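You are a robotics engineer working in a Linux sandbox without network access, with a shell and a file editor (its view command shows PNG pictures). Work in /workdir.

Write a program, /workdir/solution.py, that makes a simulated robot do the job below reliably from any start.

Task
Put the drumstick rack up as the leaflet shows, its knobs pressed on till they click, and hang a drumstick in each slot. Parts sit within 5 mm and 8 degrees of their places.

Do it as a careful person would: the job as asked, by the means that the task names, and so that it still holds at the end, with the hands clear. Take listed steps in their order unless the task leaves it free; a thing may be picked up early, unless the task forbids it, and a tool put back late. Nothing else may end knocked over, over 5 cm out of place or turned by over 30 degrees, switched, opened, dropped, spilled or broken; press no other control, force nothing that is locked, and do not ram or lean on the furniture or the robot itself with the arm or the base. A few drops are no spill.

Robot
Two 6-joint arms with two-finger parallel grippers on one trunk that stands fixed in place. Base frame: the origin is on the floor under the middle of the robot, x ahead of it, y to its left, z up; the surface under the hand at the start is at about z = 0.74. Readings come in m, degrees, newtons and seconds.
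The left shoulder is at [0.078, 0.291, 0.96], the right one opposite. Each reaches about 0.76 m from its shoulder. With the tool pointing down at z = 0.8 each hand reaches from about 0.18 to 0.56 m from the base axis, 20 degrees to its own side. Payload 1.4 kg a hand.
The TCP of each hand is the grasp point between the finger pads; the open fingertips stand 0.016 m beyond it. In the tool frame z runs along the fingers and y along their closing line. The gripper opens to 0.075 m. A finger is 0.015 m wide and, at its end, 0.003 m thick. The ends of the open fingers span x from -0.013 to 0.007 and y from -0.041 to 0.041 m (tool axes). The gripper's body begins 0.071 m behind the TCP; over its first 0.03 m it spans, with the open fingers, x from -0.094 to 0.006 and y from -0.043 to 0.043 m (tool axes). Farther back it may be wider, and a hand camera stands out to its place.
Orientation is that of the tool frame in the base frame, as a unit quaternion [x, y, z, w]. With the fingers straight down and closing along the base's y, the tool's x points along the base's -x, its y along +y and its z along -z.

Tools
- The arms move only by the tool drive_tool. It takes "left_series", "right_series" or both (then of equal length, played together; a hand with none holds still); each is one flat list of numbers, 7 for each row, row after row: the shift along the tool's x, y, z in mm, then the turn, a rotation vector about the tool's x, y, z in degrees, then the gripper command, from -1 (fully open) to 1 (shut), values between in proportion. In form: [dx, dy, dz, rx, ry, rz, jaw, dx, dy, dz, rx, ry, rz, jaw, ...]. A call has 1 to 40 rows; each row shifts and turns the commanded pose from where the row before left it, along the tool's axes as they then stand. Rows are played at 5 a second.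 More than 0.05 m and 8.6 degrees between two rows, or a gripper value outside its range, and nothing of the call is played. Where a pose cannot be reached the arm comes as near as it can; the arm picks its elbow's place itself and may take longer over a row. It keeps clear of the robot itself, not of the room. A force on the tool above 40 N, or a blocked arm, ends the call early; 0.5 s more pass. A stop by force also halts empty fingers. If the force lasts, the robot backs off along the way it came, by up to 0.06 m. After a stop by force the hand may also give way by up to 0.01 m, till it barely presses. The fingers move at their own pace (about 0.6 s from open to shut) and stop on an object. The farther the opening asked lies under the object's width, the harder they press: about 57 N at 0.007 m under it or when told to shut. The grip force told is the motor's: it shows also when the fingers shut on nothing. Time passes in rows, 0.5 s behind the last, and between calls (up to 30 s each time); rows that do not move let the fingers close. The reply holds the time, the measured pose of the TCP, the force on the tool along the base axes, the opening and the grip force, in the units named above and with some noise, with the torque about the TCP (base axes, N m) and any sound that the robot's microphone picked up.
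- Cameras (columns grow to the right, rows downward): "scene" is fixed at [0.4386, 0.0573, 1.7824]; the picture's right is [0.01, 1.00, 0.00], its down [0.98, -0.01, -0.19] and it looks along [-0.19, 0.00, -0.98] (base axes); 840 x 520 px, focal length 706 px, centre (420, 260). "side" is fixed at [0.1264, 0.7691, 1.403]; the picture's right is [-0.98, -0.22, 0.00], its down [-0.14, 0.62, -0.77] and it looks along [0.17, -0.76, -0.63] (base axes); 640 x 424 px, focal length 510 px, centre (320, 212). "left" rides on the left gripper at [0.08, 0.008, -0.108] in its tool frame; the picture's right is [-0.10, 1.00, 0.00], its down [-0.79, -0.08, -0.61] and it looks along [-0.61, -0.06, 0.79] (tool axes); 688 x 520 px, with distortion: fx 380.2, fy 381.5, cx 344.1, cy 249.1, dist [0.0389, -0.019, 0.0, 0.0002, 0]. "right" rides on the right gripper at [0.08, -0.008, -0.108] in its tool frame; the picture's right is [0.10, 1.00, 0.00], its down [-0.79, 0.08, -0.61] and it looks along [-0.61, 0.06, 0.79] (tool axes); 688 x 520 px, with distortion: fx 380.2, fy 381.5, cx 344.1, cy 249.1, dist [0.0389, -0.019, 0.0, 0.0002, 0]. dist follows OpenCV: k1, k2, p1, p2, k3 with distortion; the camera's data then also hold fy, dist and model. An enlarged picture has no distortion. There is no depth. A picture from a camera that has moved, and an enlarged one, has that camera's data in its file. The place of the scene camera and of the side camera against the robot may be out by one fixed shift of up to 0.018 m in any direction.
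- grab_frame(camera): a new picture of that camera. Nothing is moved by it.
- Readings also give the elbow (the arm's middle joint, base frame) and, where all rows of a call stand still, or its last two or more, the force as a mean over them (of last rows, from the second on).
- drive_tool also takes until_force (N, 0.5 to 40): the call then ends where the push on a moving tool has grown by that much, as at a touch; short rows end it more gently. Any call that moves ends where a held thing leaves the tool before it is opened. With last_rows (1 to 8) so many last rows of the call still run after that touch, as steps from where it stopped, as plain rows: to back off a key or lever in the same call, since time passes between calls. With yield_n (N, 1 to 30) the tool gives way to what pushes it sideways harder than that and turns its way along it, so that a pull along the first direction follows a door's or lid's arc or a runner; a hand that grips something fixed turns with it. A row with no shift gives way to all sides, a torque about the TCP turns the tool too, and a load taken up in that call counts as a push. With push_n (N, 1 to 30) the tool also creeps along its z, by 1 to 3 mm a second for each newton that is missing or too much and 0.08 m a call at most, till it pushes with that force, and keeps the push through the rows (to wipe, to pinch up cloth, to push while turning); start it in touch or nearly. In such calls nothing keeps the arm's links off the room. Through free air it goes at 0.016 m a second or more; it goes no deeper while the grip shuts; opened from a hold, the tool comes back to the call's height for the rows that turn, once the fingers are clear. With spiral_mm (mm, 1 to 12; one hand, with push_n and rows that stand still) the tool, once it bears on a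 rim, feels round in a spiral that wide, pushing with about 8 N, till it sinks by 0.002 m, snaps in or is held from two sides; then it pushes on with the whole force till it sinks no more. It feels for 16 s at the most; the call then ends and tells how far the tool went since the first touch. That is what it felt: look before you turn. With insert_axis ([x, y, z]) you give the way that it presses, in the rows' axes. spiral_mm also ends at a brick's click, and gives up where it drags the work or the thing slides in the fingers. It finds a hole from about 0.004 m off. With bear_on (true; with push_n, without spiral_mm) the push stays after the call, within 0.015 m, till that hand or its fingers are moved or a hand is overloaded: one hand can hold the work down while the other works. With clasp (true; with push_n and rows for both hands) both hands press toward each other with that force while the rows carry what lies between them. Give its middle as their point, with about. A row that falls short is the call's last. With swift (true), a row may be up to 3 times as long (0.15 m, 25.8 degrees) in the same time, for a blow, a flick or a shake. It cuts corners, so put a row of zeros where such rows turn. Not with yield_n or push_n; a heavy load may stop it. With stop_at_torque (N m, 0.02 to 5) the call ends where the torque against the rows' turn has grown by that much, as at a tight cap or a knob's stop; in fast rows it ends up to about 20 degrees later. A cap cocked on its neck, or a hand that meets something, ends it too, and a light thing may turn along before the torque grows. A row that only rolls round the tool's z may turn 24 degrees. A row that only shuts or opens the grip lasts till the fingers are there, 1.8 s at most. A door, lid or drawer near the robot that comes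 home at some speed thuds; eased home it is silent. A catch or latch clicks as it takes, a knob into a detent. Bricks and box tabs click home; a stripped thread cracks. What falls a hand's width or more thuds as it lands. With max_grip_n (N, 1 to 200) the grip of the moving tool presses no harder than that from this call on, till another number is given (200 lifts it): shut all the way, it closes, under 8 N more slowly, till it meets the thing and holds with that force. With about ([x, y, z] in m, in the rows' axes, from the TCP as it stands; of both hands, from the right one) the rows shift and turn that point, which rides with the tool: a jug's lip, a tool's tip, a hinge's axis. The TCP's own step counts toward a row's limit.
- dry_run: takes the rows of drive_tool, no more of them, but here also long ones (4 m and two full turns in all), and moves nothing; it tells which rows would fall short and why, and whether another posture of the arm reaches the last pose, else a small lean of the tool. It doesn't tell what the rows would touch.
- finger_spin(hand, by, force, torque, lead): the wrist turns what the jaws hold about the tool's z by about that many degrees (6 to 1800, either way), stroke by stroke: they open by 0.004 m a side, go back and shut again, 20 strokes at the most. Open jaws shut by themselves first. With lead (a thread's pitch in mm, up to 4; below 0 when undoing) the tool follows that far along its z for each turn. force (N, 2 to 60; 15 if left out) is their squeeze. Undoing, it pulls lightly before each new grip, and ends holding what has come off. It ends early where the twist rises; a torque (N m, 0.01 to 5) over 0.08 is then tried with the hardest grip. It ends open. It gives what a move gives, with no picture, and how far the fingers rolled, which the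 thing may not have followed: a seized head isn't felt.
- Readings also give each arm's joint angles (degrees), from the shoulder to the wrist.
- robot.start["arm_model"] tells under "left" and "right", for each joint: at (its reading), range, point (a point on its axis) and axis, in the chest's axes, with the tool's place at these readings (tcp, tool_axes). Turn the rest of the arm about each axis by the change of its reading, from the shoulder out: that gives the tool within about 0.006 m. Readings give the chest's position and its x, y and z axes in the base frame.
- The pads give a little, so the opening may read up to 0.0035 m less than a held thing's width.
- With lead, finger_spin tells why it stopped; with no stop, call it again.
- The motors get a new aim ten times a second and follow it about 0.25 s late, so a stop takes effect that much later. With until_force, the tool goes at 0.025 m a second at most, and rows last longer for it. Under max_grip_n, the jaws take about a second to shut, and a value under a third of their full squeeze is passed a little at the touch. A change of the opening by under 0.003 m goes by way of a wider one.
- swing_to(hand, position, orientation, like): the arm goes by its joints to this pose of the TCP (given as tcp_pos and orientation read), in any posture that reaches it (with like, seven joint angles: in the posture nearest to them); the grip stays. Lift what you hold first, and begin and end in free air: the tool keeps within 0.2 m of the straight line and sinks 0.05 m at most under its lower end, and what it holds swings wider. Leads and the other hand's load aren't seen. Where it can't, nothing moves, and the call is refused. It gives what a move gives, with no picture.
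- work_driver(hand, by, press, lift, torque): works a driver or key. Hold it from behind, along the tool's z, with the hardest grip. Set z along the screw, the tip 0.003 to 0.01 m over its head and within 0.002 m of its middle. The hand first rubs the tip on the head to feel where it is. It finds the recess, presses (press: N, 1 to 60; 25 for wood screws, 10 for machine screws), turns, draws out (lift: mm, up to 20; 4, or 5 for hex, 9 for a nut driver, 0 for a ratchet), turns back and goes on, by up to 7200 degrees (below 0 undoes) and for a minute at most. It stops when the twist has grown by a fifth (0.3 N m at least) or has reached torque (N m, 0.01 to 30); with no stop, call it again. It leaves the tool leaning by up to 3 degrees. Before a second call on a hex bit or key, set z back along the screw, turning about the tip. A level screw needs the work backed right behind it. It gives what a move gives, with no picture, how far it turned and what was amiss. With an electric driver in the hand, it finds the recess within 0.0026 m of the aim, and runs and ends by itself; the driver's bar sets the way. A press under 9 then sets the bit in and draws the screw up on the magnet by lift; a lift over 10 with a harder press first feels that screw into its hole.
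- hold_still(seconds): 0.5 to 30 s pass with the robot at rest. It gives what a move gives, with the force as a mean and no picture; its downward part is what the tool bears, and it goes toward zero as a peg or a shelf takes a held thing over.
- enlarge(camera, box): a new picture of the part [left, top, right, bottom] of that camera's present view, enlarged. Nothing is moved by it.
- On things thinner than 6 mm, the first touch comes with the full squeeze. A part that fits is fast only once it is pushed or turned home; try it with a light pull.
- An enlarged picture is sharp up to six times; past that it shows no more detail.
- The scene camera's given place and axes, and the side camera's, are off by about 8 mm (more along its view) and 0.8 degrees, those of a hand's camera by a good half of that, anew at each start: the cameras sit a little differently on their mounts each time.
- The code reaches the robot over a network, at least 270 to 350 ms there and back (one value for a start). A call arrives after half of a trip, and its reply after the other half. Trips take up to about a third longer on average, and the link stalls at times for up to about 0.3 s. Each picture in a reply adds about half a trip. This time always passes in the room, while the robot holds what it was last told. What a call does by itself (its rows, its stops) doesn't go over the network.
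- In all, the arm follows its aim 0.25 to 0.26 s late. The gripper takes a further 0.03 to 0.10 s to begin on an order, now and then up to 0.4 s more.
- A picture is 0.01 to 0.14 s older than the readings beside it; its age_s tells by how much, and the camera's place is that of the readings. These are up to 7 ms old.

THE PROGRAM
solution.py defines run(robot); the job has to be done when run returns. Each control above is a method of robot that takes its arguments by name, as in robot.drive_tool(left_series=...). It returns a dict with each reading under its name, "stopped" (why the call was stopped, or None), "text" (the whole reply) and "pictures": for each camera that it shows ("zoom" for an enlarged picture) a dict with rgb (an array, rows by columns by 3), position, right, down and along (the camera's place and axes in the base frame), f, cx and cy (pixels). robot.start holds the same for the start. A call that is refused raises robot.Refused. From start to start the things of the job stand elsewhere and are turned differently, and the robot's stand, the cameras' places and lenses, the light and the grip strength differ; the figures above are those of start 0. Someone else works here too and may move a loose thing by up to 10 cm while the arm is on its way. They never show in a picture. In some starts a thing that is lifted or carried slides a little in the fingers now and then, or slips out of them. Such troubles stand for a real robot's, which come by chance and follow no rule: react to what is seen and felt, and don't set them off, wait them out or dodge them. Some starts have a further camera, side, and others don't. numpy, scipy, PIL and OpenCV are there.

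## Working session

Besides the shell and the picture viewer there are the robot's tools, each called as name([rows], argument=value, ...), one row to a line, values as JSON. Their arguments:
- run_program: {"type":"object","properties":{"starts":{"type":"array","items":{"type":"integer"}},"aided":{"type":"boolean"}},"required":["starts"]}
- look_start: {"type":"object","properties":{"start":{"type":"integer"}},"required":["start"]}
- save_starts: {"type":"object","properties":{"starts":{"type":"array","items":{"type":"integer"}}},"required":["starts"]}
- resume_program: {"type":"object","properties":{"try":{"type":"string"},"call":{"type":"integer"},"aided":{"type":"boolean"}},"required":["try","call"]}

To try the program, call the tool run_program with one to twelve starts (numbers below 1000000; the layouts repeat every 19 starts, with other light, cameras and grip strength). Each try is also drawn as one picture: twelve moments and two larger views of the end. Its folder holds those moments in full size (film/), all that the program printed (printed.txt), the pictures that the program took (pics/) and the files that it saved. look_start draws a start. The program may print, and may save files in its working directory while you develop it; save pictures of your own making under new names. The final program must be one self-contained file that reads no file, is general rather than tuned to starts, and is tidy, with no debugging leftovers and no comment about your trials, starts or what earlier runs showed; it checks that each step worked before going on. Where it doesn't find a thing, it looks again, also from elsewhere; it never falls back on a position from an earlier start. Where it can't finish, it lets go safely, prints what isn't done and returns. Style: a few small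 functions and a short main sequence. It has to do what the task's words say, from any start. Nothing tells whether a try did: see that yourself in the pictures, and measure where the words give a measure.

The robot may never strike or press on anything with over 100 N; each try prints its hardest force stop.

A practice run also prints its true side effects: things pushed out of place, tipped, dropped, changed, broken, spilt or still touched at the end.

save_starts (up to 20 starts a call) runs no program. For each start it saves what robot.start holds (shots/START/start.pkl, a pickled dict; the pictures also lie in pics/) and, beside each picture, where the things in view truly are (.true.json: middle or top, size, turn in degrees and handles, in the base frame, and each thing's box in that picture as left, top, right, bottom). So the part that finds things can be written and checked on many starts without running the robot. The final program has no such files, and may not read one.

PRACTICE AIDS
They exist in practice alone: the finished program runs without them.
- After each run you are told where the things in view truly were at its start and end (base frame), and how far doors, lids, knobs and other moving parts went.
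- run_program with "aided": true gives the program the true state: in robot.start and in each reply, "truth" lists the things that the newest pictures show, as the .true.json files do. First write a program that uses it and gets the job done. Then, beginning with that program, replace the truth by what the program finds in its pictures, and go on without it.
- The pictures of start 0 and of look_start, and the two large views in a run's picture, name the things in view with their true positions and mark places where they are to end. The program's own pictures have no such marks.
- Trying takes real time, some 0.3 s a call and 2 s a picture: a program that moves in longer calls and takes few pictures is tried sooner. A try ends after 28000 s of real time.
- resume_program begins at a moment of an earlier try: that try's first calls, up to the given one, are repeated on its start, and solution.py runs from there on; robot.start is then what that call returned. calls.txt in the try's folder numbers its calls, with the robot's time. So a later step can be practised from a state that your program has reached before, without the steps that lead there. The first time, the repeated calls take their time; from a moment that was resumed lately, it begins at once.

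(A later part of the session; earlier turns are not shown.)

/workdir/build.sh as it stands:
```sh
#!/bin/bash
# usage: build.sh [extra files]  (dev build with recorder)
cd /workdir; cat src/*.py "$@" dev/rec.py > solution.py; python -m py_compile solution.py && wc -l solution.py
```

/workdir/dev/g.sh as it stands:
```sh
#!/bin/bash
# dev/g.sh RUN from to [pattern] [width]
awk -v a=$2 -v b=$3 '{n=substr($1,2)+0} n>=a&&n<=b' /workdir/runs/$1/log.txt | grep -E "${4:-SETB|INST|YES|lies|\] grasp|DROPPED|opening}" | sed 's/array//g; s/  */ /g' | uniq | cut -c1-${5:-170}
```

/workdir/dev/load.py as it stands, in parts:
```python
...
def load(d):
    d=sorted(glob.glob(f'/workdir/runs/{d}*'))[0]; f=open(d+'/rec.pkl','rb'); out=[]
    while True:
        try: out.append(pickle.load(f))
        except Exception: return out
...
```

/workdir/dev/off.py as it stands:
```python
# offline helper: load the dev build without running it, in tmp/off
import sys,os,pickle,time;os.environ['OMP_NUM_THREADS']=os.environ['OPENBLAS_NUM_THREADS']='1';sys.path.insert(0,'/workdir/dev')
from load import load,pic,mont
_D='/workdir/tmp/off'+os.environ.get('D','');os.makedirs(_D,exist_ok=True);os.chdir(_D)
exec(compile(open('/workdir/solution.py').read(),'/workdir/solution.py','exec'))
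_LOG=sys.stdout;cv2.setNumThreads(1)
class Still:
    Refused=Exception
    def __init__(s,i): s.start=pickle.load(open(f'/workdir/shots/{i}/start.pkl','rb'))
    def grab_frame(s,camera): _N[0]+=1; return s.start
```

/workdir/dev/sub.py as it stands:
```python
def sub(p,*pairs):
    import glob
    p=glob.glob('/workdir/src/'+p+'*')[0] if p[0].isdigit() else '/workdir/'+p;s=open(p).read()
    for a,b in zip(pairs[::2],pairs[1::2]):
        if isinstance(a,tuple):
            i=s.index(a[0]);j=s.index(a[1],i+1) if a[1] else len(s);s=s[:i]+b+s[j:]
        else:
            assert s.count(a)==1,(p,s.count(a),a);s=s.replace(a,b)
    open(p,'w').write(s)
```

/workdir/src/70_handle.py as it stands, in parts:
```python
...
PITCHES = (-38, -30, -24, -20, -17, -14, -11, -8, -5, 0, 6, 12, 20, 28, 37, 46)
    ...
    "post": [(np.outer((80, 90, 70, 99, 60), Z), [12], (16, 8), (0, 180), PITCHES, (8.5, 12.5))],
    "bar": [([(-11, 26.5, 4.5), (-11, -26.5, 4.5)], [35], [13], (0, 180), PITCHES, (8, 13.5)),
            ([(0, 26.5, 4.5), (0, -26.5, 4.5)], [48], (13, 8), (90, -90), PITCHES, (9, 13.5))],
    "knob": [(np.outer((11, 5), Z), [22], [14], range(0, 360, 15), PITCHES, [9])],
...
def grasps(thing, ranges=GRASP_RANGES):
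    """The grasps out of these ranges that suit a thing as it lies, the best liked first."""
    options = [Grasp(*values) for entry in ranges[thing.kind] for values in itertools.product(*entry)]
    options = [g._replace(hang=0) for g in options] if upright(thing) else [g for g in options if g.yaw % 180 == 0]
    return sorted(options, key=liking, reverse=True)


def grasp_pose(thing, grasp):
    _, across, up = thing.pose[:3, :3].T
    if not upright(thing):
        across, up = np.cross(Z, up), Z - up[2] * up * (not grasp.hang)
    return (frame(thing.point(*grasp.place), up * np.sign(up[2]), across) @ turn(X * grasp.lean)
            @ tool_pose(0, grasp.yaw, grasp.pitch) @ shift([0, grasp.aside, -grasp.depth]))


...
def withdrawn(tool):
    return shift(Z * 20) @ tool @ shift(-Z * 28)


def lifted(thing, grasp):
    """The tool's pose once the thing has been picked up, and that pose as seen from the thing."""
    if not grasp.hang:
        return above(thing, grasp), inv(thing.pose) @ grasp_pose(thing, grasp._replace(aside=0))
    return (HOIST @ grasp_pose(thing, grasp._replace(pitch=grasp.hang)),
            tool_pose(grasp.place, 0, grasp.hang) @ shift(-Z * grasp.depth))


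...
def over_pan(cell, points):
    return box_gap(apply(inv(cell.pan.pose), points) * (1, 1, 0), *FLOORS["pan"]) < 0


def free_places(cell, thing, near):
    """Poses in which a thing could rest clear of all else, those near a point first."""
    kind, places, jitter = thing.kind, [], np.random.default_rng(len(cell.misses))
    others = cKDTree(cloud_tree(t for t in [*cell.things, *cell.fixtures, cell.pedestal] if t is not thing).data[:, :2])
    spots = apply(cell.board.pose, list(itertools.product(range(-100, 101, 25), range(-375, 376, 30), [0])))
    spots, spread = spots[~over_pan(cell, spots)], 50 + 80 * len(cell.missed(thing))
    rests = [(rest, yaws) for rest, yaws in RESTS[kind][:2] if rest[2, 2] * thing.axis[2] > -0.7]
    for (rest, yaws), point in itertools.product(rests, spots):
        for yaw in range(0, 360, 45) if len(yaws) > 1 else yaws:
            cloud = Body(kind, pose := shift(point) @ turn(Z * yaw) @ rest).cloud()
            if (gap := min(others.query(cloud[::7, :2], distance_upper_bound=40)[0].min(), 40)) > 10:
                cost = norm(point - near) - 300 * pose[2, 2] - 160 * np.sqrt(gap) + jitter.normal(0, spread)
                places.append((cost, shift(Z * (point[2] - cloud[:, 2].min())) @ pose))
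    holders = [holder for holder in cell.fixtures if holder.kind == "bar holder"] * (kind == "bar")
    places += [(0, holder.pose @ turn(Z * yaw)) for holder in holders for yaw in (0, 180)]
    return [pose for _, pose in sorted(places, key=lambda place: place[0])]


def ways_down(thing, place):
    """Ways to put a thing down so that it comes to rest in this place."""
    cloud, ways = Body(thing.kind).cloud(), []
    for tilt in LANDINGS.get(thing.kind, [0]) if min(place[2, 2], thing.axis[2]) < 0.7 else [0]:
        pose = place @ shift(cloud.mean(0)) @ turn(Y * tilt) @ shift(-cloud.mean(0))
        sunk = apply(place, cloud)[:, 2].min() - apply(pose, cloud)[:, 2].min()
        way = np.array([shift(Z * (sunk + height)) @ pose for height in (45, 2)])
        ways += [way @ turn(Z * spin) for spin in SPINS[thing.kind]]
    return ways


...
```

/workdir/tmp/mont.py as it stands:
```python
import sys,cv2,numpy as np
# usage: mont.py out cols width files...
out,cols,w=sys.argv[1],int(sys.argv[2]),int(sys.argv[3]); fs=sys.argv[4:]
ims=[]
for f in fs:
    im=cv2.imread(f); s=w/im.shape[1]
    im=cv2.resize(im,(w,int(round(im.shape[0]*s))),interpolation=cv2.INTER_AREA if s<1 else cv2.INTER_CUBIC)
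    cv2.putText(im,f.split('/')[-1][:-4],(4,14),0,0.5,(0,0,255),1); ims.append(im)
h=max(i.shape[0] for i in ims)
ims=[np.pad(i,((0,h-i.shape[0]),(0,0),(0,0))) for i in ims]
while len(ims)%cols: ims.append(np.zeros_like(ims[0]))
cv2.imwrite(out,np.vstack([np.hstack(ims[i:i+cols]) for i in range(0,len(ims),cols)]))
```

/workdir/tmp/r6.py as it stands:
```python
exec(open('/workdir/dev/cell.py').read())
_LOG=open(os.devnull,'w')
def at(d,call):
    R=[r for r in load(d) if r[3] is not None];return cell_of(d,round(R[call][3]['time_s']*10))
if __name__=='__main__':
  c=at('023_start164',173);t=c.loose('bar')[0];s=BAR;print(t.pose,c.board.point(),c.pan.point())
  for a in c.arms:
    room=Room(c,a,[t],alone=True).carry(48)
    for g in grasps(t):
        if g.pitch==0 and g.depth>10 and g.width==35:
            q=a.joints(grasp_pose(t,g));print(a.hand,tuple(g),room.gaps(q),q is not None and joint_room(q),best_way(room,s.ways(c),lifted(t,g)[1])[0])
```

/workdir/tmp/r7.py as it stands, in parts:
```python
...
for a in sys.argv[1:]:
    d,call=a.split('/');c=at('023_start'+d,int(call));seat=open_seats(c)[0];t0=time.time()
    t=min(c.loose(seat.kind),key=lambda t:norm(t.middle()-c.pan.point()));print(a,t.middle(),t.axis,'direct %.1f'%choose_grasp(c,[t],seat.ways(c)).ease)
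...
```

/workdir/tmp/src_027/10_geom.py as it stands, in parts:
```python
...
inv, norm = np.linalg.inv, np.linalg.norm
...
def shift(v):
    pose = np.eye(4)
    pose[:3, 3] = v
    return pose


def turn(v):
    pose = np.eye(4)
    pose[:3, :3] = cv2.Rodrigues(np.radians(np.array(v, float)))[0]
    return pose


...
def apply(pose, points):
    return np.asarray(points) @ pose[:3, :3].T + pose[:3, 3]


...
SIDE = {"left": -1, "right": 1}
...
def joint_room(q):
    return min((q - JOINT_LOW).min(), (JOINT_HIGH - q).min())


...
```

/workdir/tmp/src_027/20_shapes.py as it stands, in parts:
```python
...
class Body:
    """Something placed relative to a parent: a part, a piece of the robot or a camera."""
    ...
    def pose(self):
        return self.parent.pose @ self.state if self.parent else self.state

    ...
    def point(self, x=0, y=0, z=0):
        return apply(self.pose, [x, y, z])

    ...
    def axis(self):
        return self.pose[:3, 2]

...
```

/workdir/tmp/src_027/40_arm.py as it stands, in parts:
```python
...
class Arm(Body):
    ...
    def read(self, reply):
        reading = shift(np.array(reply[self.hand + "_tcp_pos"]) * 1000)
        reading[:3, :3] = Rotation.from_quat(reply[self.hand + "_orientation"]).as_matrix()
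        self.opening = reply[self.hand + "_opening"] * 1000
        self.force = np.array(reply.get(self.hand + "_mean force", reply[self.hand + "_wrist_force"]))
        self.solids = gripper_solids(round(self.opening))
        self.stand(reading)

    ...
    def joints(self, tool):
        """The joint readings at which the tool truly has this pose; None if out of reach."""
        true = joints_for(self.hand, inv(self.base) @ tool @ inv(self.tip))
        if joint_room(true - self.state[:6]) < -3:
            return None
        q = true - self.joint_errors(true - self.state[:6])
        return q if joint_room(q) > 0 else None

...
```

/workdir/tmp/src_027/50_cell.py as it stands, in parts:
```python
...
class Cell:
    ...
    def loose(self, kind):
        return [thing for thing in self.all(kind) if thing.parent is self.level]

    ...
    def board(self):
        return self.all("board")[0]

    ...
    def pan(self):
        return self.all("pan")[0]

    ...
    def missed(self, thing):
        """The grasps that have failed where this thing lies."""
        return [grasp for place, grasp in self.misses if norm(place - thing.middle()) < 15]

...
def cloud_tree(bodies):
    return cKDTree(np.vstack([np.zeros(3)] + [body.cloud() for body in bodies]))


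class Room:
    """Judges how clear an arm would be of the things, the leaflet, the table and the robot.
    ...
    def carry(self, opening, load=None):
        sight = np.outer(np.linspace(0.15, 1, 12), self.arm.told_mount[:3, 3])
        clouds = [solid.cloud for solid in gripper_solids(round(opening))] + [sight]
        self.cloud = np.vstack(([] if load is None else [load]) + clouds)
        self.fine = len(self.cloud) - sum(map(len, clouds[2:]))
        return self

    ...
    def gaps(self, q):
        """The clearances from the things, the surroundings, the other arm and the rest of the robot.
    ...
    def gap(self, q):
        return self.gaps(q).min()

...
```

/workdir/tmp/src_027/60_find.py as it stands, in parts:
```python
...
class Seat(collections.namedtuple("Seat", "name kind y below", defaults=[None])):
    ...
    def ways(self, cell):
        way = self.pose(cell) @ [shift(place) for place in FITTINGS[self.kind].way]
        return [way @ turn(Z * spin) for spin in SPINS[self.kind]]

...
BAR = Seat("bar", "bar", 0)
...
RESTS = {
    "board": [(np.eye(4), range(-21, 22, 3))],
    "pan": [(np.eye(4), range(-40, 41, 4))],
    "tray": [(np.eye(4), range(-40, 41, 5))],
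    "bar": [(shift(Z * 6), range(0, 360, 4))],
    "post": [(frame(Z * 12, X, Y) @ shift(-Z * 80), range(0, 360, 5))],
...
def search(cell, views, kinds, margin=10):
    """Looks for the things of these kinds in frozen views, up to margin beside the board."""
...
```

```bash
cd /workdir && grep -h "would meet" runs/027_start217/log.txt; grep SAVED runs/027_start215/log.txt | head -8; cat dev/cell.py; cat > tmp/r9.py <<'E'
__name__='x';exec(open('/workdir/tmp/r6.py').read())
import glob
d=sys.argv[1];c=at(d,int(sys.argv[2]));t=c.loose('bar')[0];print(t.pose,c.pan.point())
for a in c.arms:
    room=Room(c,a,[t],alone=True)
    for g in sorted(grasps(t),key=lambda g:(g.width,g.yaw,g.pitch)):
        if g.depth<10 and g.place[1]*SIDE[a.hand]<0 and g.spare==13:
            q=a.joints(grasp_pose(t,g))
            if q is None: continue
            room.carry(g.width+g.spare);r,h=lifted(t,g);qr=a.joints(r);w=BAR.ways(c)[0];qs=[a.joints(x) for x in (w[0]@h,w[-1]@h,withdrawn(w[-1]@h))]
            print(a.hand,g.width,g.yaw,g.pitch,room.gaps(q).round(1),round(joint_room(q)),'raised',room.gaps(qr).round(1),'way',[(round(joint_room(x)),round(room.gap(x))) if x is not None else None for x in qs])
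E
python tmp/r9.py 027_start215 115 2>&1 | tail -70
```

```text
[211 706s]    reply drive_tool {'right hand out of reach, approached as far as the arm can': "row 23 (row 23: the arm would meet the robot's body; short by 0.004 m and 2.0 degrees)"}
[22 62s] SAVED call 22
[66 194s] SAVED call 66
[103 284s] SAVED call 103
[116 360s] SAVED call 116
[140 473s] SAVED call 140
[173 615s] SAVED call 173
[231 786s] SAVED call 231
[268 918s] SAVED call 268
# offline: cell_of(run, stamp) restores a saved cell; parts(room,q) splits the clearance
exec(open('/workdir/dev/off.py').read())
import glob
def cell_of(run,stamp):
    R=load(run);r=[r for _,n,k,r in R if r and 'left_tcp_pos' in r and round(r['time_s']*10)==stamp][-1]
    f=glob.glob(f'/workdir/runs/{run}/cell_{stamp}.pkl');g=glob.glob;glob.glob=lambda p:f
    class Rb: start=r;Refused=Exception
    c=restore(Rb);glob.glob=g;c.casts={n:colour_cast(pic(R[0][3],n)['rgb']) for n in R[0][3]['pictures']};return c
def parts(self,q):
    links = self.arm.true_links(q)
    points, shoulder, elbow = self.points(links), links[0][:3, 3], links[2][:3, 3]
    hand, (x, _, z) = points[:len(self.cloud)], (local := apply(self.to_board, points)).T
    th=self.things.query(points, distance_upper_bound=40)[0]
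    P=dict(thf=th[:self.fine].min(),thb=th[self.fine:].min()-4,bo=box_gap(local, (-150, -440, -99), (150, 440, 0)).min(),pt=box_gap(points, *PEDESTAL).min() - 3,pr=box_gap(self.points(link_poses(self.arm.hand, q)), *PEDESTAL).min() - 7,
      lf=(0.866 * (150 - x) + 0.5 * (z + 8)).min(),ot=self.other.query(points[::2], distance_upper_bound=70)[0].min() - 25,
      ua=segment_gap(hand, shoulder, elbow).min() - 60,tu=segment_gap(hand, shoulder, shoulder - 130 * Z).min() - 65,jr=joint_room(q)/3)
    return {k:round(float(v),1) for k,v in P.items() if v<4}
Traceback (most recent call last):
  File "/workdir/tmp/r9.py", line 3, in <module>
    d=sys.argv[1];c=at(d,int(sys.argv[2]));t=c.loose('bar')[0];print(t.pose,c.pan.point())
                    ~~^^^^^^^^^^^^^^^^^^^^
  File "<string>", line 4, in at
KeyError: 'time_s'
```

```bash
cd /workdir && python tmp/r9.py 027_start215 116 2>&1 | tail -70; cat src/40_arm.py
```

```text
left 35 180 -38 [ 18.9   4.4   inf -32.3] 22 raised [  inf  49.4   inf -32.8] way [None, None, None]
left 35 180 -30 [ 19.3   4.7   inf -32.5] 21 raised [  inf  49.6   inf -33. ] way [None, None, None]
left 35 180 -24 [ 19.5   5.    inf -32.5] 17 raised [  inf  50.    inf -28.2] way [None, None, None]
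left 35 180 -20 [ 19.8   5.2   inf -31.6] 14 raised [  inf  50.2   inf -23.3] way [None, None, None]
left 35 180 -17 [ 19.9   5.4   inf -28.8] 12 raised [  inf  50.4   inf -20.7] way [None, None, None]
left 35 180 -14 [ 20.    5.5   inf -28.6] 10 raised [  inf  50.5   inf -17.1] way [None, None, None]
left 35 180 -11 [ 20.2   5.6   inf -31.8] 8 raised [  inf  50.6   inf -15.3] way [None, None, None]
left 35 180 -8 [ 20.5   5.7   inf -33. ] 6 raised [  inf  50.7   inf -12.1] way [None, None, None]
left 35 180 -5 [ 20.8   5.9   inf -32.4] 4 raised [ inf 50.9  inf -9. ] way [None, None, None]
left 35 180 0 [ 20.9   6.2   inf -32.7] 1 raised [ inf 51.2  inf -5. ] way [None, None, None]
left 48 -90 -38 [ 0.8  5.   inf -0.5] 20 raised [36.  50.   inf -0.7] way [None, None, None]
left 48 -90 -30 [ 7.   5.3  inf -0.5] 29 raised [ inf 50.3  inf -0.5] way [None, None, None]
left 48 -90 -24 [18.4  5.7  inf -0.5] 35 raised [ inf 50.7  inf -0.4] way [None, (2, 95), None]
left 48 -90 -20 [26.1  6.   inf -0.5] 40 raised [ inf 51.   inf -0.3] way [None, (5, 106), None]
left 48 -90 -17 [31.7  6.2  inf -0.4] 43 raised [ inf 51.2  inf -0.3] way [None, (8, 114), None]
left 48 -90 -14 [37.2  6.3  inf -0.4] 46 raised [ inf 51.3  inf -0.2] way [None, (11, 123), None]
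left 48 -90 -11 [ inf  6.4  inf -0.3] 49 raised [ inf 51.4  inf -0.2] way [(3, 111), (13, 132), (2, 109)]
left 48 -90 -8 [ inf  6.5  inf -0.3] 52 raised [ inf 51.5  inf  0.7] way [(5, 119), (16, 134), (5, 117)]
left 48 -90 -5 [ inf  6.7  inf -0.2] 52 raised [ inf 51.7  inf  1.5] way [(8, 127), (18, 134), (8, 127)]
left 48 -90 0 [ inf  7.   inf -0.2] 47 raised [ inf 52.   inf  2.4] way [(12, 133), (22, 135), (12, 133)]
left 48 -90 6 [ inf  6.6  inf -0.1] 42 raised [ inf 51.6  inf  2.5] way [(16, 126), (27, 133), (17, 125)]
left 48 -90 12 [32.9  6.2  inf  0. ] 36 raised [ inf 51.2  inf  2.4] way [(21, 120), (31, 128), (21, 119)]
left 48 -90 20 [27.6  5.8  inf  0.1] 30 raised [ inf 50.8  inf  2.2] way [(26, 115), (37, 123), (27, 114)]
left 48 -90 28 [21.5  5.6  inf  0.2] 24 raised [ inf 50.6  inf  1.8] way [(32, 112), (42, 121), (32, 112)]
left 48 -90 37 [14.   5.3  inf  0.2] 17 raised [ inf 50.3  inf  1. ] way [(37, 111), (42, 23), (37, 112)]
left 48 -90 46 [6.4 5.2 inf 0.1] 12 raised [ inf 50.2  inf  0.9] way [(32, 112), (32, 5), (31, 114)]
left 48 90 -38 [ 0.3  5.   inf -0.1] 2 raised [ inf 50.   inf  0.4] way [(14, 30), (14, -2), (18, 24)]
right 35 0 -38 [ 0.   1.7  inf 38.8] 13 raised [37.1 46.7  inf 30.2] way [None, None, None]
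right 35 0 -30 [ 7.2  4.6  inf 34.9] 23 raised [ inf 49.6  inf 30.7] way [None, None, None]
right 35 0 -24 [17.3  5.   inf 25.2] 29 raised [ inf 50.   inf 31.2] way [None, None, None]
right 35 0 -20 [19.4  5.2  inf 18.4] 32 raised [ inf 50.2  inf 31.6] way [None, None, None]
right 35 0 -17 [20.1  5.4  inf 13.3] 35 raised [ inf 50.4  inf 28.8] way [None, None, None]
right 35 0 -14 [20.5  5.5  inf  8.2] 38 raised [ inf 50.5  inf 25.9] way [None, None, None]
right 35 0 -11 [20.7  5.6  inf  3.1] 40 raised [ inf 50.6  inf 23. ] way [None, None, None]
right 35 0 -8 [21.   5.7  inf  1. ] 42 raised [ inf 50.7  inf 20. ] way [None, None, None]
right 35 0 -5 [21.3  5.9  inf -1.7] 45 raised [ inf 50.9  inf 17.1] way [None, None, None]
right 35 0 0 [21.4  6.2  inf -9. ] 48 raised [ inf 51.2  inf 12.2] way [None, (5, 113), None]
right 35 0 6 [ 21.4   5.8   inf -16.6] 52 raised [ inf 50.8  inf  6. ] way [None, (13, 136), (0, 109)]
right 35 0 12 [ 21.3   5.4   inf -23.6] 51 raised [ inf 50.4  inf  0.9] way [(9, 133), (21, 138), (10, 138)]
right 35 0 20 [ 20.9   5.1   inf -31.8] 48 raised [ inf 50.1  inf -6.3] way [(19, 150), (30, 125), (20, 146)]
right 35 0 28 [ 20.6   4.9   inf -32.6] 45 raised [  inf  49.9   inf -13.1] way [(28, 137), (39, 105), (30, 133)]
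right 35 0 37 [ 20.3   4.7   inf -31.8] 40 raised [  inf  49.7   inf -21.1] way [(38, 127), (45, 82), (39, 115)]
right 35 0 46 [ 19.8   4.6   inf -32.8] 31 raised [  inf  49.6   inf -31.6] way [(37, 104), (37, 61), (36, 89)]
right 35 180 -38 [ 19.8   4.4   inf -32.3] 29 raised [  inf  49.4   inf -32.8] way [(1, 112), (1, 80), (3, 96)]
right 35 180 -30 [ 20.    4.6   inf -32.4] 26 raised [  inf  49.6   inf -33. ] way [(0, 124), (0, 90), (2, 112)]
right 35 180 -24 [ 20.3   5.    inf -32.5] 23 raised [  inf  50.    inf -28.4] way [None, None, (1, 125)]
right 35 180 -20 [ 20.4   5.2   inf -31.6] 22 raised [  inf  50.2   inf -23.3] way [None, None, (0, 127)]
right 35 180 -17 [ 20.5   5.4   inf -28.8] 20 raised [  inf  50.4   inf -20.7] way [None, None, None]
right 35 180 -14 [ 20.7   5.5   inf -28.7] 19 raised [  inf  50.5   inf -17.2] way [None, None, None]
right 35 180 -11 [ 20.9   5.6   inf -31.7] 18 raised [  inf  50.6   inf -15.3] way [None, None, None]
right 35 180 -8 [ 21.1   5.7   inf -33. ] 17 raised [  inf  50.7   inf -12.1] way [None, None, None]
right 35 180 -5 [ 21.3   5.9   inf -32.3] 15 raised [ inf 50.9  inf -9. ] way [None, None, None]
right 35 180 0 [ 21.4   6.2   inf -32.7] 13 raised [ inf 51.2  inf -5.1] way [None, None, None]
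right 35 180 6 [ 21.4   5.7   inf -26.9] 10 raised [ inf 50.7  inf -0.3] way [None, None, None]
right 35 180 12 [ 21.3   5.4   inf -19.6] 7 raised [ inf 50.4  inf  2.1] way [None, None, None]
right 35 180 20 [21.   5.1  inf -9.2] 2 raised [ inf 50.1  inf  9.3] way [None, None, None]
right 48 90 -24 [18.5  5.7  inf -0.6] 6 raised [-inf -inf -inf -inf] way [None, None, None]
right 48 90 -20 [26.2  6.   inf -0.5] 13 raised [ inf 51.   inf  0.3] way [None, None, None]
right 48 90 -17 [31.5  6.2  inf -0.5] 18 raised [ inf 51.2  inf  0.5] way [None, None, None]
right 48 90 -14 [36.8  6.3  inf -0.4] 23 raised [ inf 51.3  inf  0.7] way [None, None, None]
right 48 90 -11 [ inf  6.4  inf -0.4] 28 raised [ inf 51.4  inf  1.4] way [None, None, None]
right 48 90 -8 [ inf  6.5  inf -0.4] 32 raised [ inf 51.5  inf  2. ] way [None, None, None]
right 48 90 -5 [ inf  6.7  inf -0.4] 37 raised [ inf 51.7  inf  2.4] way [None, None, None]
right 48 90 0 [ inf  7.   inf -0.3] 44 raised [ inf 52.   inf  2.4] way [None, None, None]
right 48 90 6 [ inf  6.5  inf -0.2] 53 raised [ inf 51.5  inf  2.4] way [None, (12, 123), None]
right 48 90 12 [33.   6.2  inf -0.2] 62 raised [ inf 51.2  inf  2.3] way [(8, 118), (21, 133), (10, 123)]
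right 48 90 20 [27.7  5.8  inf -0.1] 59 raised [ inf 50.8  inf  2.1] way [(21, 151), (32, 133), (22, 146)]
right 48 90 28 [21.3  5.6  inf -0. ] 50 raised [ inf 50.6  inf  1.7] way [(32, 135), (43, 132), (33, 131)]
right 48 90 37 [13.8  5.2  inf -0. ] 41 raised [ inf 50.2  inf  1.1] way [(44, 125), (48, 22), (45, 123)]
right 48 90 46 [ 6.2  5.1  inf -0. ] 33 raised [ inf 50.1  inf  0.2] way [(40, 121), (40, 4), (39, 120)]
# ---------------------------------------------------------------- arms

class Setback(Exception):
    """A step did not go as planned."""


# An arm's errors: joint offsets, joint give per N m, base twist, tool twist, joint backlash.
# The joint offsets are taken to leave the fingertips where they are read in a middling pose.
ARM_DOUBT = np.r_[0.6, 0.6, 0.6, 3, 3, 3, 0, 0.08, 0.12, 0.4, 0.6, 0, 2.5, 2.5, 3, 0.4, 0.5, 0.3,
                  0.6, 0.6, 0.6, 0.3, 0.3, 0.3, 0.06, 0.06, 0.06, 0.15, 0.15, 0.15]
ARM_USUAL = np.r_[np.zeros(6), 0, 0.05, 0.08, 0.5, 0.9, 0, 0, 0, 0, 0, -0.7, 0, np.zeros(12)]
FULL_OPENING = 75


class Arm(Body):
    """As a body an arm is its gripper; its state is the errors between readings and truth."""

    def __init__(self, hand, start):
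        super().__init__("gripper", ARM_USUAL)
        self.hand, self.jaw, self.load, self.grasp, self.trail = hand, FULL_OPENING, None, None, []
        self.links = [Body(kind) for kind in ("upper arm", "forearm", "wrist")]
        middling = tool_pose([400, -300 * SIDE[hand], 850])
        bent = [link_poses(hand, q)[-1] for q in joints_for(hand, middling) + np.eye(6)]
        self.drift = np.pad((bent - middling)[:, :3, 3].T, ((0, 3), (0, 0)))
        self.read(start)
        self.told_mount = inv(self.reading) @ told_pose(start["pictures"][hand])
        self.camera, self.grip = Body(hand, self.told_mount, self), Body("grip", parent=self)

    def read(self, reply):
        reading = shift(np.array(reply[self.hand + "_tcp_pos"]) * 1000)
        reading[:3, :3] = Rotation.from_quat(reply[self.hand + "_orientation"]).as_matrix()
        self.opening = reply[self.hand + "_opening"] * 1000
        self.force = np.array(reply.get(self.hand + "_mean force", reply[self.hand + "_wrist_force"]))
        self.solids = gripper_solids(round(self.opening))
        self.stand(reading)

    def stand(self, reading):
        self.reading, self.q = reading, joints_for(self.hand, reading)
        self.step(self.state, 0)

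    def step(self, start, change):
        self.state = start + change
        shoulder = shift([60, -300 * SIDE[self.hand], 920])
        self.base = nudged(shoulder, self.state[12:18] - self.drift @ self.state[:6]) @ inv(shoulder)
        self.tip = nudged(np.eye(4), self.state[18:24])
        self.chain = self.true_links(self.q)
        for link, pose in zip(self.links, self.chain[1:]):
            link.state = pose

    @property
    def pose(self):
        return self.chain[-1]

    def joint_errors(self, q):
        return self.state[:6] + self.state[6:12] * gravity_torques(self.hand, q) + self.state[24:]

    def true_links(self, q):
        *links, tool = (self.base @ link for link in link_poses(self.hand, q + self.joint_errors(q)))
        return links + [tool @ self.tip]

    def joints(self, tool):
        """The joint readings at which the tool truly has this pose; None if out of reach."""
        true = joints_for(self.hand, inv(self.base) @ tool @ inv(self.tip))
        if joint_room(true - self.state[:6]) < -3:
            return None
        q = true - self.joint_errors(true - self.state[:6])
        return q if joint_room(q) > 0 else None

    def looking(self, target, distance, yaw, pitch, roll=0, aside=0):
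        """The tool's pose with the target in the part of the picture that the fingers leave free."""
        return tool_pose(target, yaw, pitch, roll) @ shift(distance * unit(np.r_[0.4, aside, -1]) - self.camera.state[:3, 3])

    def slopes(self):
        axes = joint_axes(self.hand, self.chain)
        joints = np.c_[np.radians(np.cross(np.array(self.chain)[:6, :3, 3], axes)), axes].T
        return np.c_[joints - self.drift, joints * gravity_torques(self.hand, self.q),
                     twist_slopes(np.eye(3), self.chain[0][:3, 3] - 40 * Z),
                     twist_slopes(self.pose[:3, :3], self.point()), joints]

    def rows(self, readings, pace):
        """Rows of drive_tool that lead through these readings; pace 1 is the fastest."""
        rows = []
        for start, end in itertools.pairwise([self.reading, *readings]):
            twist = twist_between(start, end)
            count = int(max(norm(twist[:3]) / 45, norm(twist[3:]) / 8) / pace) + 1
            poses = between(start, end, count) + [end]
            rows += [twist_between(np.eye(4), inv(a) @ b) for a, b in itertools.pairwise(poses)]
        return rows
```

```bash
cd /workdir && cat dev/calls.py | head -20; python dev/calls.py 027_start215 122 131 | cut -c1-230; echo; python dev/calls.py 027_start214 50 62 | cut -c1-230; echo;  python dev/calls.py 027_start222 56 68 | cut -c1-230
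```

```text
# python dev/calls.py RUN from to : commanded vs measured motion
exec(open('/workdir/dev/off.py').read())
R=load(sys.argv[1]);lo,hi=map(int,sys.argv[2:4]);P={}
def rd(r,h):
    T=shift(np.array(r[h+'_tcp_pos'])*1000);T[:3,:3]=Rotation.from_quat(r[h+'_orientation']).as_matrix();return T
for name,n,k,r in R:
    if not r or 'left_tcp_pos' not in r: continue
    for h in SIDE:
        T=rd(r,h)
        if lo<=n<=hi and h+'_series' in k:
            C=P[h];rows=np.reshape(k[h+'_series'],(-1,7))
            for x in rows: C=C@nudged(np.eye(4),x[:6])
            print(n,h[0],len(rows),'cmd',twist_between(P[h],C).round(1),'got',twist_between(P[h],T).round(1),'F',r.get(h+'_mean force',r[h+'_wrist_force']),'op %.1f'%(r[h+'_opening']*1e3),{a:b for a,b in k.items() if 'series' not in a},r['stopped'] or '')
        P[h]=T
122 l 30 cmd [ -8.6 327.5 208.3   2.7   1.6  23.7] got [ -4.4 327.2 206.4   2.3   1.2  23.4] F [0.3, -0.6, 0.2] op 74.9 {} 
123 r 35 cmd [ -69.7  482.7 -208.9   -7.9   34.7  -33.4] got [ -72.3  484.5 -201.5   -7.5   34.7  -32.7] F [-2.1, -3.1, 0.8] op 47.7 {} 
125 r 8 cmd [  2.1  -2.1 -24.3  -0.5   0.1  -0.7] got [  3.9  -1.7 -25.5  -0.1   0.   -0.8] F [-0.53, -0.1, 1.52] op 47.7 {'until_force': 14} 
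127 r 8 cmd [ -1.7   0.1 -26.1  -0.4   0.1  -0. ] got [ -2.8  -0.8 -23.3  -0.4   0.5  -0.2] F [0.7, 0.35, 6.89] op 47.4 {'until_force': 14} 
128 r 3 cmd [ 1.2  0.7 -3.2 -0.1 -0.4  0.3] got [-0.5  0.6 -0.1 -0.1  0.6 -0.1] F [0.57, -2.9, 10.0] op 47.4 {'until_force': 14} 
129 r 4 cmd [ 1.7  0.1 -3.1  0.  -1.   0.4] got [ 0.2  0.3 -0.5  0.1 -0.2  0.1] F [4.59, 0.16, 12.46] op 47.4 {'until_force': 14} 
130 r 4 cmd [ 1.5 -0.2 -2.6 -0.1 -0.7  0.3] got [ 0.  -0.1 -0.6 -0.2 -0.1  0.4] F [4.31, -0.26, 14.3] op 47.4 {'until_force': 14} 
131 r 3 cmd [ 1.5 -0.1 -2.   0.1 -0.6 -0.1] got [ 0.1 -0.1 -0.4 -0.1  0.   0. ] F [3.3, -1.12, 15.93] op 47.4 {'until_force': 14} 

50 r 5 cmd [  5.9   2.1 -11.8   0.7  -0.7  -0.4] got [  5.4   1.6 -13.1  -0.   -0.3  -0.3] F [-1.77, -2.95, 0.09] op 10.8 {'until_force': 14} 
51 r 3 cmd [ 0.6  0.1  0.1  0.5 -0.4 -0.2] got [ 0.2  0.8  0.5  0.6 -0.2 -0.1] F [-1.41, -2.14, 0.0] op 10.8 {'until_force': 14} 
54 r 4 cmd [ 2.6 -0.  -4.   0.3 -0.6 -0.1] got [ 2.8  1.1 -3.9  0.6 -0.9 -0.1] F [-1.55, -2.32, 0.98] op 10.8 {'until_force': 14} 
55 r 3 cmd [-0.1 -1.3 -1.6 -0.5  0.1 -0.2] got [ 0.4 -1.9 -1.  -0.1 -0.  -0.1] F [-0.24, -0.13, 0.21] op 10.8 {'until_force': 14} 
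56 r 3 cmd [-0.5  0.6 -0.6 -0.4  0.1 -0.1] got [-0.7  0.8 -0.2 -0.3  0.1  0. ] F [-1.36, -2.87, -1.02] op 10.8 {'until_force': 14} 
57 r 4 cmd [ 0.2 -0.1 -8.9 -0.1  0.  -0.1] got [ 1.8  0.6 -4.1  0.6 -0.5 -0.9] F [-1.47, -1.47, 2.81] op 10.8 {'until_force': 14} 
58 r 4 cmd [-1.7 -0.7 -4.8 -0.7  0.5  0.7] got [ 0.1 -0.2 -0.2  0.2 -0.1  0.2] F [-0.36, -0.24, 2.47] op 10.8 {'until_force': 14} 
59 r 4 cmd [-1.8 -0.5 -4.6 -0.9  0.7  0.6] got [-1.4  0.7 -0.8  0.1 -0.2  0.4] F [0.22, 0.54, 3.92] op 10.8 {'until_force': 14} 
60 r 4 cmd [-0.3 -1.3  4.7 -1.   0.8  0.2] got [-0.1  0.2  1.5 -1.   1.2  0.4] F [2.17, 3.61, -0.6] op 10.8 {'until_force': 14} 
61 r 5 cmd [-0.1 -1.5  9.7  0.  -0.4 -0.2] got [-2.4 -1.9  0.  -1.5  1.   0.8] F [2.77, 4.82, -3.21] op 10.8 {'until_force': 14} 
62 r 5 cmd [ 2.3  0.4  9.7  1.5 -1.5 -1. ] got [ 1.3 -3.3  6.  -0.3 -1.2 -1.2] F [-0.67, -1.92, -1.75] op 10.8 {'until_force': 14} 

58 r 4 cmd [ 1.2 -0.  -5.3  0.1  0.1 -0.2] got [ 1.2  0.8 -1.6  0.4  0.2 -0.4] F [-3.22, -8.49, -0.15] op 10.9 {'until_force': 14} 
59 r 3 cmd [-1.2 -1.  -3.9 -0.2 -0.1  0.2] got [-0.8 -2.3 -7.2 -0.4  0.1  0.3] F [1.16, 3.32, -0.86] op 10.9 {'until_force': 14} 
60 r 3 cmd [-0.4  1.3  3.3  0.1 -0.1 -0.1] got [-0.4  2.2  5.   0.4 -0.2 -0.1] F [-2.08, -4.51, -1.84] op 10.9 {'until_force': 14} 
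61 r 3 cmd [-0.  -0.9 -1.8 -0.3  0.1 -0. ] got [-0.7 -2.1 -4.8 -0.5  0.1 -0.1] F [1.86, 5.12, -1.94] op 10.9 {'until_force': 14} 
62 r 3 cmd [ 0.7  1.2  3.   0.2 -0.   0.1] got [ 1.4  1.9  5.2  0.4 -0.1  0.1] F [-1.8, -5.12, -0.82] op 10.9 {'until_force': 14} 
63 r 3 cmd [-0.7 -0.7 -2.2 -0.2  0.1  0.1] got [-1.3 -0.2 -2.2 -0.3  0.1  0.1] F [0.55, 1.61, -0.08] op 10.9 {'until_force': 14} 
64 r 4 cmd [ 0.5 -0.4 -8.5  0.1 -0.  -0. ] got [ 1.2 -0.1 -4.6  1.  -0.4 -0.4] F [0.67, 3.09, 1.3] op 10.9 {'until_force': 14} 
65 r 4 cmd [-0.7 -0.4 -3.9 -0.9  0.4  0.3] got [ 0.1  0.1 -0.2 -0.1 -0.1  0.2] F [2.29, 6.38, 0.92] op 10.9 {'until_force': 14} 
66 r 4 cmd [-0.8 -0.5 -3.7 -0.9  0.5  0.1] got [-0.3  0.4 -0.4 -0.1  0.1  0.1] F [-0.43, -1.66, 1.89] op 10.9 {'until_force': 14} 
67 r 5 cmd [-0.4 -1.1 11.7 -0.8  0.4  0. ] got [-1.3 -2.5  1.7 -2.6  1.2  0.2] F [-0.13, -0.94, -1.31] op 10.9 {'until_force': 14} 
68 r 5 cmd [ 0.9  1.4  9.9  1.8 -0.8 -0.2] got [-0.6 -0.2  4.4  0.6 -0.3  0. ] F [2.68, 7.94, -2.98] op 10.9 {'until_force': 14} 
```

```bash
cd /workdir && cat > tmp/r10.py <<'E'
exec(open('/workdir/dev/off.py').read())
for name,n,k,r in load('027_start215'):
    if r and 'left_tcp_pos' in r and (125<=n<=131 or 149<=n<=151 or 183<=n<=185): print(n,r['right_tcp_pos'],r.get('right_mean force'),r['right_moment'],r['right_joint angles'])
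E
python tmp/r10.py; python tmp/mont.py tmp/a.png 2 690 runs/027_start215/v124.jpg runs/027_start215/v126.jpg
```

```text
125 [0.214, 0.0488, 0.8041] [-0.53, -0.1, 1.52] [0.0, 0.05, 0.02] [54.4, 46.2, 0.0, 85.8, 56.8, 75.1, 55.1]
127 [0.2112, 0.048, 0.7808] [0.7, 0.35, 6.89] [0.02, -0.15, 0.0] [54.6, 48.8, 0.0, 87.3, 53.2, 74.8, 55.4]
128 [0.2107, 0.0486, 0.7807] [0.57, -2.9, 10.0] [0.2, -0.16, -0.1] [54.5, 49.5, 0.0, 86.4, 53.9, 74.4, 55.3]
129 [0.2109, 0.0489, 0.7802] [4.59, 0.16, 12.46] [0.21, -0.23, -0.15] [54.5, 49.3, 0.0, 86.7, 53.4, 74.5, 55.4]
130 [0.2109, 0.0488, 0.7796] [4.31, -0.26, 14.3] [0.21, -0.18, -0.04] [54.7, 49.5, 0.0, 86.3, 53.8, 74.7, 55.1]
131 [0.211, 0.0487, 0.7792] [3.3, -1.12, 15.93] [0.16, -0.32, -0.09] [54.7, 49.6, 0.0, 86.3, 53.8, 74.8, 55.1]
149 [0.2131, 0.1025, 0.8141] [-1.26, -1.77, 0.97] [0.05, 0.05, 0.01] [59.2, 53.2, 0.0, 69.2, 63.7, 76.9, 59.5]
151 [0.2127, 0.1026, 0.7831] [0.63, 0.47, 1.17] [0.02, -0.05, 0.03] [59.2, 56.0, 0.0, 71.3, 58.8, 76.9, 60.2]
184 [0.2127, 0.0491, 0.7857] [-0.72, -0.61, 1.5] [-0.01, 0.03, 0.0] [55.5, 46.2, 0.0, 89.3, 51.2, 77.5, 56.7]
185 [0.2119, 0.0486, 0.7835] [0.03, -0.24, 1.76] [-0.01, 0.07, 0.04] [55.6, 46.4, 0.0, 89.7, 50.7, 77.5, 56.7]
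```

View /workdir/tmp/a.png

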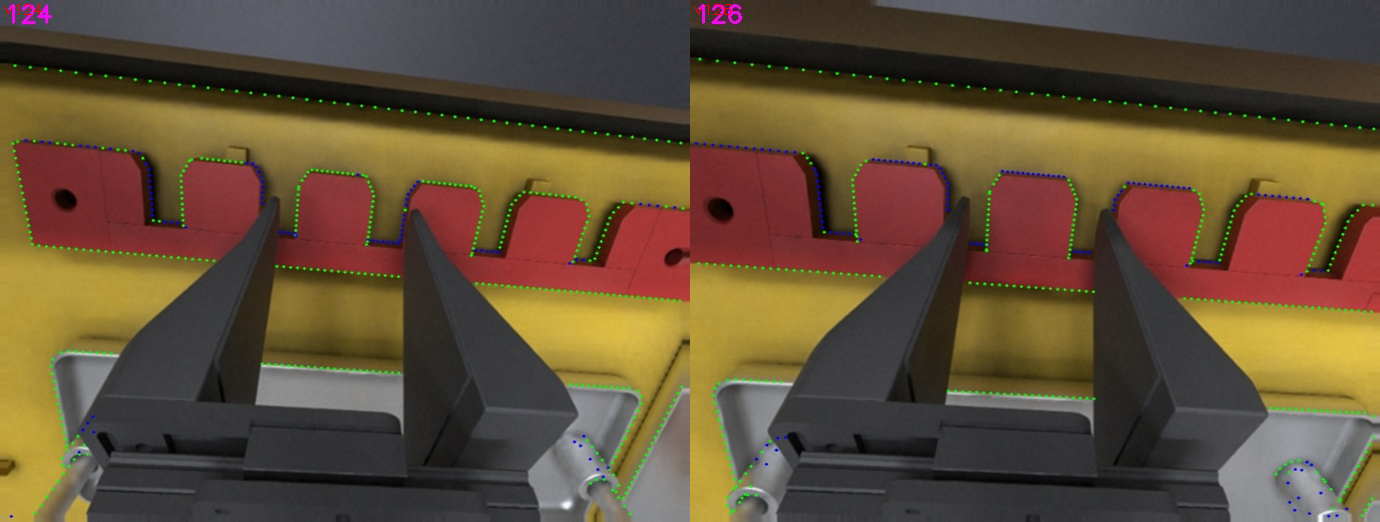

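```bash
cd /workdir && cat > tmp/e1.py <<'E'
exec(open('/workdir/dev/sub.py').read())
sub('70','''    "bar": [([(-11, 26.5, 4.5), (-11, -26.5, 4.5)], [35], [13], (0, 180), PITCHES, (8, 13.5)),
''','''    "bar": [([(-11, 26.5, 4.5), (-11, -26.5, 4.5)], [35], [13], (0, 180), [p for p in PITCHES if p > -6], [8]),
            ([(-14, 26.5, 4.5), (-14, -26.5, 4.5)], [35], [13], (0, 180), [p for p in PITCHES if p > -18], [13]),
''',
('def free_places(','def ways_down('),'''def free_places(cell, thing, near):
    """Poses in which a thing could rest clear of all else, those near a point first; the bar's are on its holder."""
    kind, places, jitter = thing.kind, [], np.random.default_rng(len(cell.misses))
    holder = next((fixture for fixture in cell.fixtures if (kind, fixture.kind) == ("bar", "bar holder")), None)
    others = (other for other in [*cell.things, *cell.fixtures, cell.pedestal] if other not in (thing, holder))
    taken, spread = cKDTree(cloud_tree(others).data[:, :2]), 50 + 80 * len(cell.missed(thing))
    spots = apply(cell.board.pose, list(itertools.product(range(-100, 101, 25), range(-375, 376, 30), [0])))
    spots = apply(holder.pose, np.outer((0, 8, 16), X)) if holder else spots[~over_pan(cell, spots)]
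    rests = [(rest, yaws) for rest, yaws in RESTS[kind][:2] if rest[2, 2] * thing.axis[2] > -0.7]
    for (rest, yaws), point in itertools.product(rests, spots):
        for yaw in range(0, 360, 45) if len(yaws) > 1 else yaws:
            cloud = Body(kind, pose := shift(point) @ turn(Z * yaw) @ rest).cloud()
            if (gap := min(taken.query(cloud[::7, :2], distance_upper_bound=40)[0].min(), 40)) > 10:
                cost = norm(point - near) - 300 * pose[2, 2] - 160 * np.sqrt(gap) + jitter.normal(0, spread)
                places.append((cost, shift(Z * (point[2] - cloud[:, 2].min())) @ pose))
    return [pose for _, pose in sorted(places, key=lambda place: place[0])]


''')
E
python tmp/e1.py && ./build.sh && sed -i "s/c=at('023_start'+d,int(call))/c=at(d if '_' in d else '023_start'+d,int(call))/" tmp/r7.py && timeout 550 python tmp/r7.py 027_start215/116 164/173; grep SAVED runs/027_start217/log.txt | head -8;  dev/g.sh 027_start217 150 180 "SETB|lies|INST|knob \[|watch" 200; dev/g.sh 027_start222 180 210 "SETB|lies|INST|knob \[|watch" 200
```

```text
2033 solution.py
027_start215/116 [224.47  70.89 766.28] [ 0. -0.  1.] direct 0.0
  rough 3.5 ('left', ((0, np.float64(132.5), 4.5), 48, 9, 90, 0, 14, 0, 0, -3))
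  pick right ((-14, 26.5, 4.5), 35, 13, 0, -11, 13, 0, 0, 0)
  route in True
  to [237.96  70.59 761.41] [0. 0. 1.] 0 route out True
   True 11s
164/173 [329.51  68.44 760.99] [ 0. -0.  1.] direct 0.0
  rough 1.7 ('right', ((0, np.float64(132.5), 4.5), 48, 9, -90, 0, 14, 0, 0, 3))
  pick left ((-14, 26.5, 4.5), 35, 13, 180, 0, 13, 0, 0, 0)
  route in True
  to [273.1   69.62 762.65] [0. 0. 1.] 180 route out True
   True 17s
[22 89s] SAVED call 22
[63 214s] SAVED call 63
[85 303s] SAVED call 85
[118 391s] SAVED call 118
[153 475s] SAVED call 153
[167 543s] SAVED call 167
[205 678s] SAVED call 205
[245 770s] SAVED call 245
[152 472s] INSTALLED bar 0.9663245998406472 [ 0.8 -0.05 0.35 -0.03 0.33 0.02]
[155 490s] watch left from [-49.17 183.52 62.46]
[159 504s] lies knob [(0.0, 0, 149), (0.0, 0, 0), (-0.04, 90, 160), (-0.05, 90, 140), (-0.06, 90, -40)] [0. 0. 0.]
[159 504s] SETBACK the knob is not where it should be
[166 536s] knob [(0.97, 211, -318, 754, 'K'), (0.85, 272, -39, 755, ''), (0.69, 272, -39, 771, ''), (0.64, 281, -36, 762, ''), (0.54, 211, -318, 754, ''), (0.39, 210, -316, 774, ''), (0.37, 219, -313,
[170 568s] watch right from [ 0. -190. 62.46]
[173 581s] lies knob [(0.94, 0, 118), (0.93, 0, 96), (0.66, 180, 78), (0.56, 90, -93), (0.54, 90, -85)] [ 0.07 0.23 -0.15]
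[183 523s] watch right from [ 0. -190. 62.46]
[186 532s] lies knob [(0.76, 0, 138), (0.76, 0, 109), (0.54, 180, 54), (0.47, 90, -95), (0.44, 90, 157)] [ 0.11 0.42 -0.23]
[189 562s] SETBACK the knob is not where it should be
[196 585s] knob [(1.03, 259, -226, 757, 'K'), (0.85, 278, 12, 757, ''), (0.7, 278, 12, 773, ''), (0.7, 259, -226, 757, ''), (0.57, 257, -224, 777, ''), (0.56, 268, 10, 766, ''), (0.32, 267, -221, 768,
[200 625s] watch left from [ 49.17 183.52 62.46]
[203 634s] lies knob [(0.61, 0, 152), (0.61, 0, 134), (0.45, 90, -7), (0.44, 90, -24), (0.44, 90, -25)] [-0.1 -0.07 -0.01]
```

resume_program(try="027_start215", call=103)

```text
start 215: the program ran to its end; ended at 1090 s after 327 calls; force stops 0; side effects: none; picture: runs/028_start215/film.png
truly, at the start (base frame, m): rack post middle [0.37, -0.16, 0.77], turned -90.0 degrees; rack post middle [0.37, -0.225, 0.77], turned -90.0 degrees; slotted bar middle [0.225, 0.07, 0.766], turned -90.0 degrees; chicken drumstick middle [0.223, 0.399, 0.775], turned 3.0 degrees; chicken drumstick middle [0.274, 0.361, 0.775], turned 176.0 degrees; chicken drumstick middle [0.322, 0.399, 0.775], turned 2.0 degrees; chicken drumstick middle [0.364, 0.361, 0.775], turned -175.0 degrees; chicken drumstick middle [0.418, 0.399, 0.775], turned -2.0 degrees; post knob middle [0.43, -0.291, 0.764], turned 46.0 degrees; post knob middle [0.371, -0.306, 0.764], turned -175.0 degrees; long yellow board middle [0.32, 0.09, 0.755], turned -90.0 degrees; drip pan middle [0.37, 0.07, 0.771], turned -90.0 degrees; steel chicken tray middle [0.32, 0.38, 0.761], turned -90.0 degrees; drumstick rack leaflet middle [0.57, 0.09, 0.873], turned -90.0 degrees
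truly, at the end (base frame, m): rack post middle [0.37, 0.22, 0.838], turned -52.0 degrees; rack post middle [0.37, -0.08, 0.838], turned -22.0 degrees; slotted bar middle [0.37, 0.07, 0.902], turned -90.0 degrees; chicken drumstick middle [0.37, 0.176, 0.859], turned 90.0 degrees; chicken drumstick middle [0.368, -0.036, 0.859], turned 90.0 degrees; chicken drumstick middle [0.369, 0.017, 0.859], turned 90.0 degrees; chicken drumstick middle [0.37, 0.07, 0.859], turned 90.0 degrees; chicken drumstick middle [0.37, 0.123, 0.859], turned 91.0 degrees; post knob middle [0.37, -0.08, 0.917], turned 163.0 degrees; post knob middle [0.37, 0.22, 0.917], turned -175.0 degrees; steel chicken tray middle [0.32, 0.38, 0.761], turned -90.0 degrees; long yellow board middle [0.32, 0.09, 0.755], turned -90.0 degrees
[]
```

```bash
cd /workdir && python - <<'E'
import glob,json,re
L={}
for f in glob.glob('shots/*/pics/*scene.true.json'):
    k=int(f.split('/')[1]);T=json.load(open(f));T=T if isinstance(T,list) else T.get('things',T)
    s=json.dumps(T)
    L.setdefault(k%19,T)
for k in sorted(L):
    T=L[k]
    print(k,[(t.get('name','')[-4:],[round(v*1000) for v in (t.get('middle') or t.get('top'))[:2]]) for t in T if re.search('board|knob|tray',t.get('name',''))])
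E
```

```text
Traceback (most recent call last):
  File "<stdin>", line 9, in <module>
TypeError: 'NoneType' object is not subscriptable
```

```bash
cd /workdir && python - <<'E'
import glob,json,re
L={}
for f in glob.glob('shots/*/pics/*scene.true.json'):
    L.setdefault(int(f.split('/')[1])%19,open(f).read())
for k in sorted(L):
    s=re.sub(r'\s+','',L[k]);print(k,re.findall(r'(?:board|drippan)"[^\[]*\[([^\]]*)\]',s))
E
dev/g.sh 028_start215 0 60 "SETB|INST|YES|\] grasp|opening|at grasp" 170 | grep -v "grasp 0 None"
```

```text
0 ['0.37,0.04,0.755', '0.42,0.02,0.771']
1 ['0.37,0.07,0.771', '0.32,0.09,0.755']
2 ['0.37,0.14,0.755', '0.42,0.12,0.771']
3 ['0.37,0.04,0.755', '0.42,0.02,0.771']
4 ['0.42,0.02,0.771', '0.37,0.04,0.755']
5 ['0.37,0.04,0.755', '0.42,0.02,0.771']
6 ['0.37,0.07,0.771', '0.32,0.09,0.755']
7 ['0.37,0.14,0.755', '0.42,0.12,0.771']
8 ['0.37,0.07,0.771', '0.32,0.09,0.755']
9 ['0.42,0.02,0.771', '0.37,0.04,0.755']
10 ['0.42,0.02,0.771', '0.37,0.04,0.755']
11 ['0.37,0.14,0.755', '0.42,0.12,0.771']
12 ['0.37,0.09,0.755', '0.42,0.07,0.771']
13 ['0.37,0.14,0.755', '0.42,0.12,0.771']
14 ['0.37,0.04,0.755', '0.42,0.02,0.771']
15 ['0.37,0.09,0.755', '0.42,0.07,0.771']
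16 ['0.37,0.14,0.755', '0.42,0.12,0.771']
17 ['0.42,0.02,0.771', '0.37,0.04,0.755']
18 ['0.37,0.04,0.755', '0.42,0.02,0.771']
[6 302s] grasp 1.7269309227541056 ('left', 'bar', ([221.94, 71.07, 761.62])) ((0, 26.5, 4.5), 48, 8, -90, 28, 9, 0, 0, 0)
[6 302s] grasp 8.012307692307692 ('left', 'bar', ([221.94, 71.07, 761.62])) ((-14, 26.5, 4.5), 35, 13, 0, -14, 13, 0, 0, 0)
[6 302s] grasp 3.6122219607733053 ('left', 'bar', ([221.94, 71.07, 761.62])) ((0, np.float64(132.5), 4.5), 48, 9, 90, 0, 14, 0, 0, -3)
[6 302s] grasp 8.012307692307692 ('left', 'bar', ([221.94, 71.07, 761.62])) ((-14, 26.5, 4.5), 35, 13, 0, -14, 13, 0, 0, 0)
[6 302s] grasp 11.697777777777777 ('left', 'bar', ([237.96, 70.59, 761.41])) ((0, 26.5, 4.5), 48, 13, -90, 12, 9, 0, 0, 0)
[11 323s] at grasp [ 0.64 -0.47 0.68 -0.28 -0.04 -0.24] [-0.96 0.74 1.53]
[12 325s] opening 34.9 [ 1.13 -0.27 1.54]
[25 357s] grasp 11.697777777777777 ('left', 'bar', ([236.97, 71.63, 761.68])) ((0, 26.5, 4.5), 48, 13, -90, 12, 9, 0, 0, 0)
[30 369s] at grasp [ 0.01 0.75 0.49 0.1 0.03 -0.31] [0.01 0.73 1.66]
[31 371s] opening 47.4 [-0.48 1.4 1.73]
[57 421s] INSTALLED bar 0.676422954557847 [-0.26 0.53 -0.09 -0.06 -0.02 -0.06]
[58 423s] grasp 6.131384690094264 ('right', 'knob', ([ 367.58, -306.22, 753.55])) (([ 0., 0., 11.]), 22, 14, 75, 46, 9, 0, 0, 0)
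```

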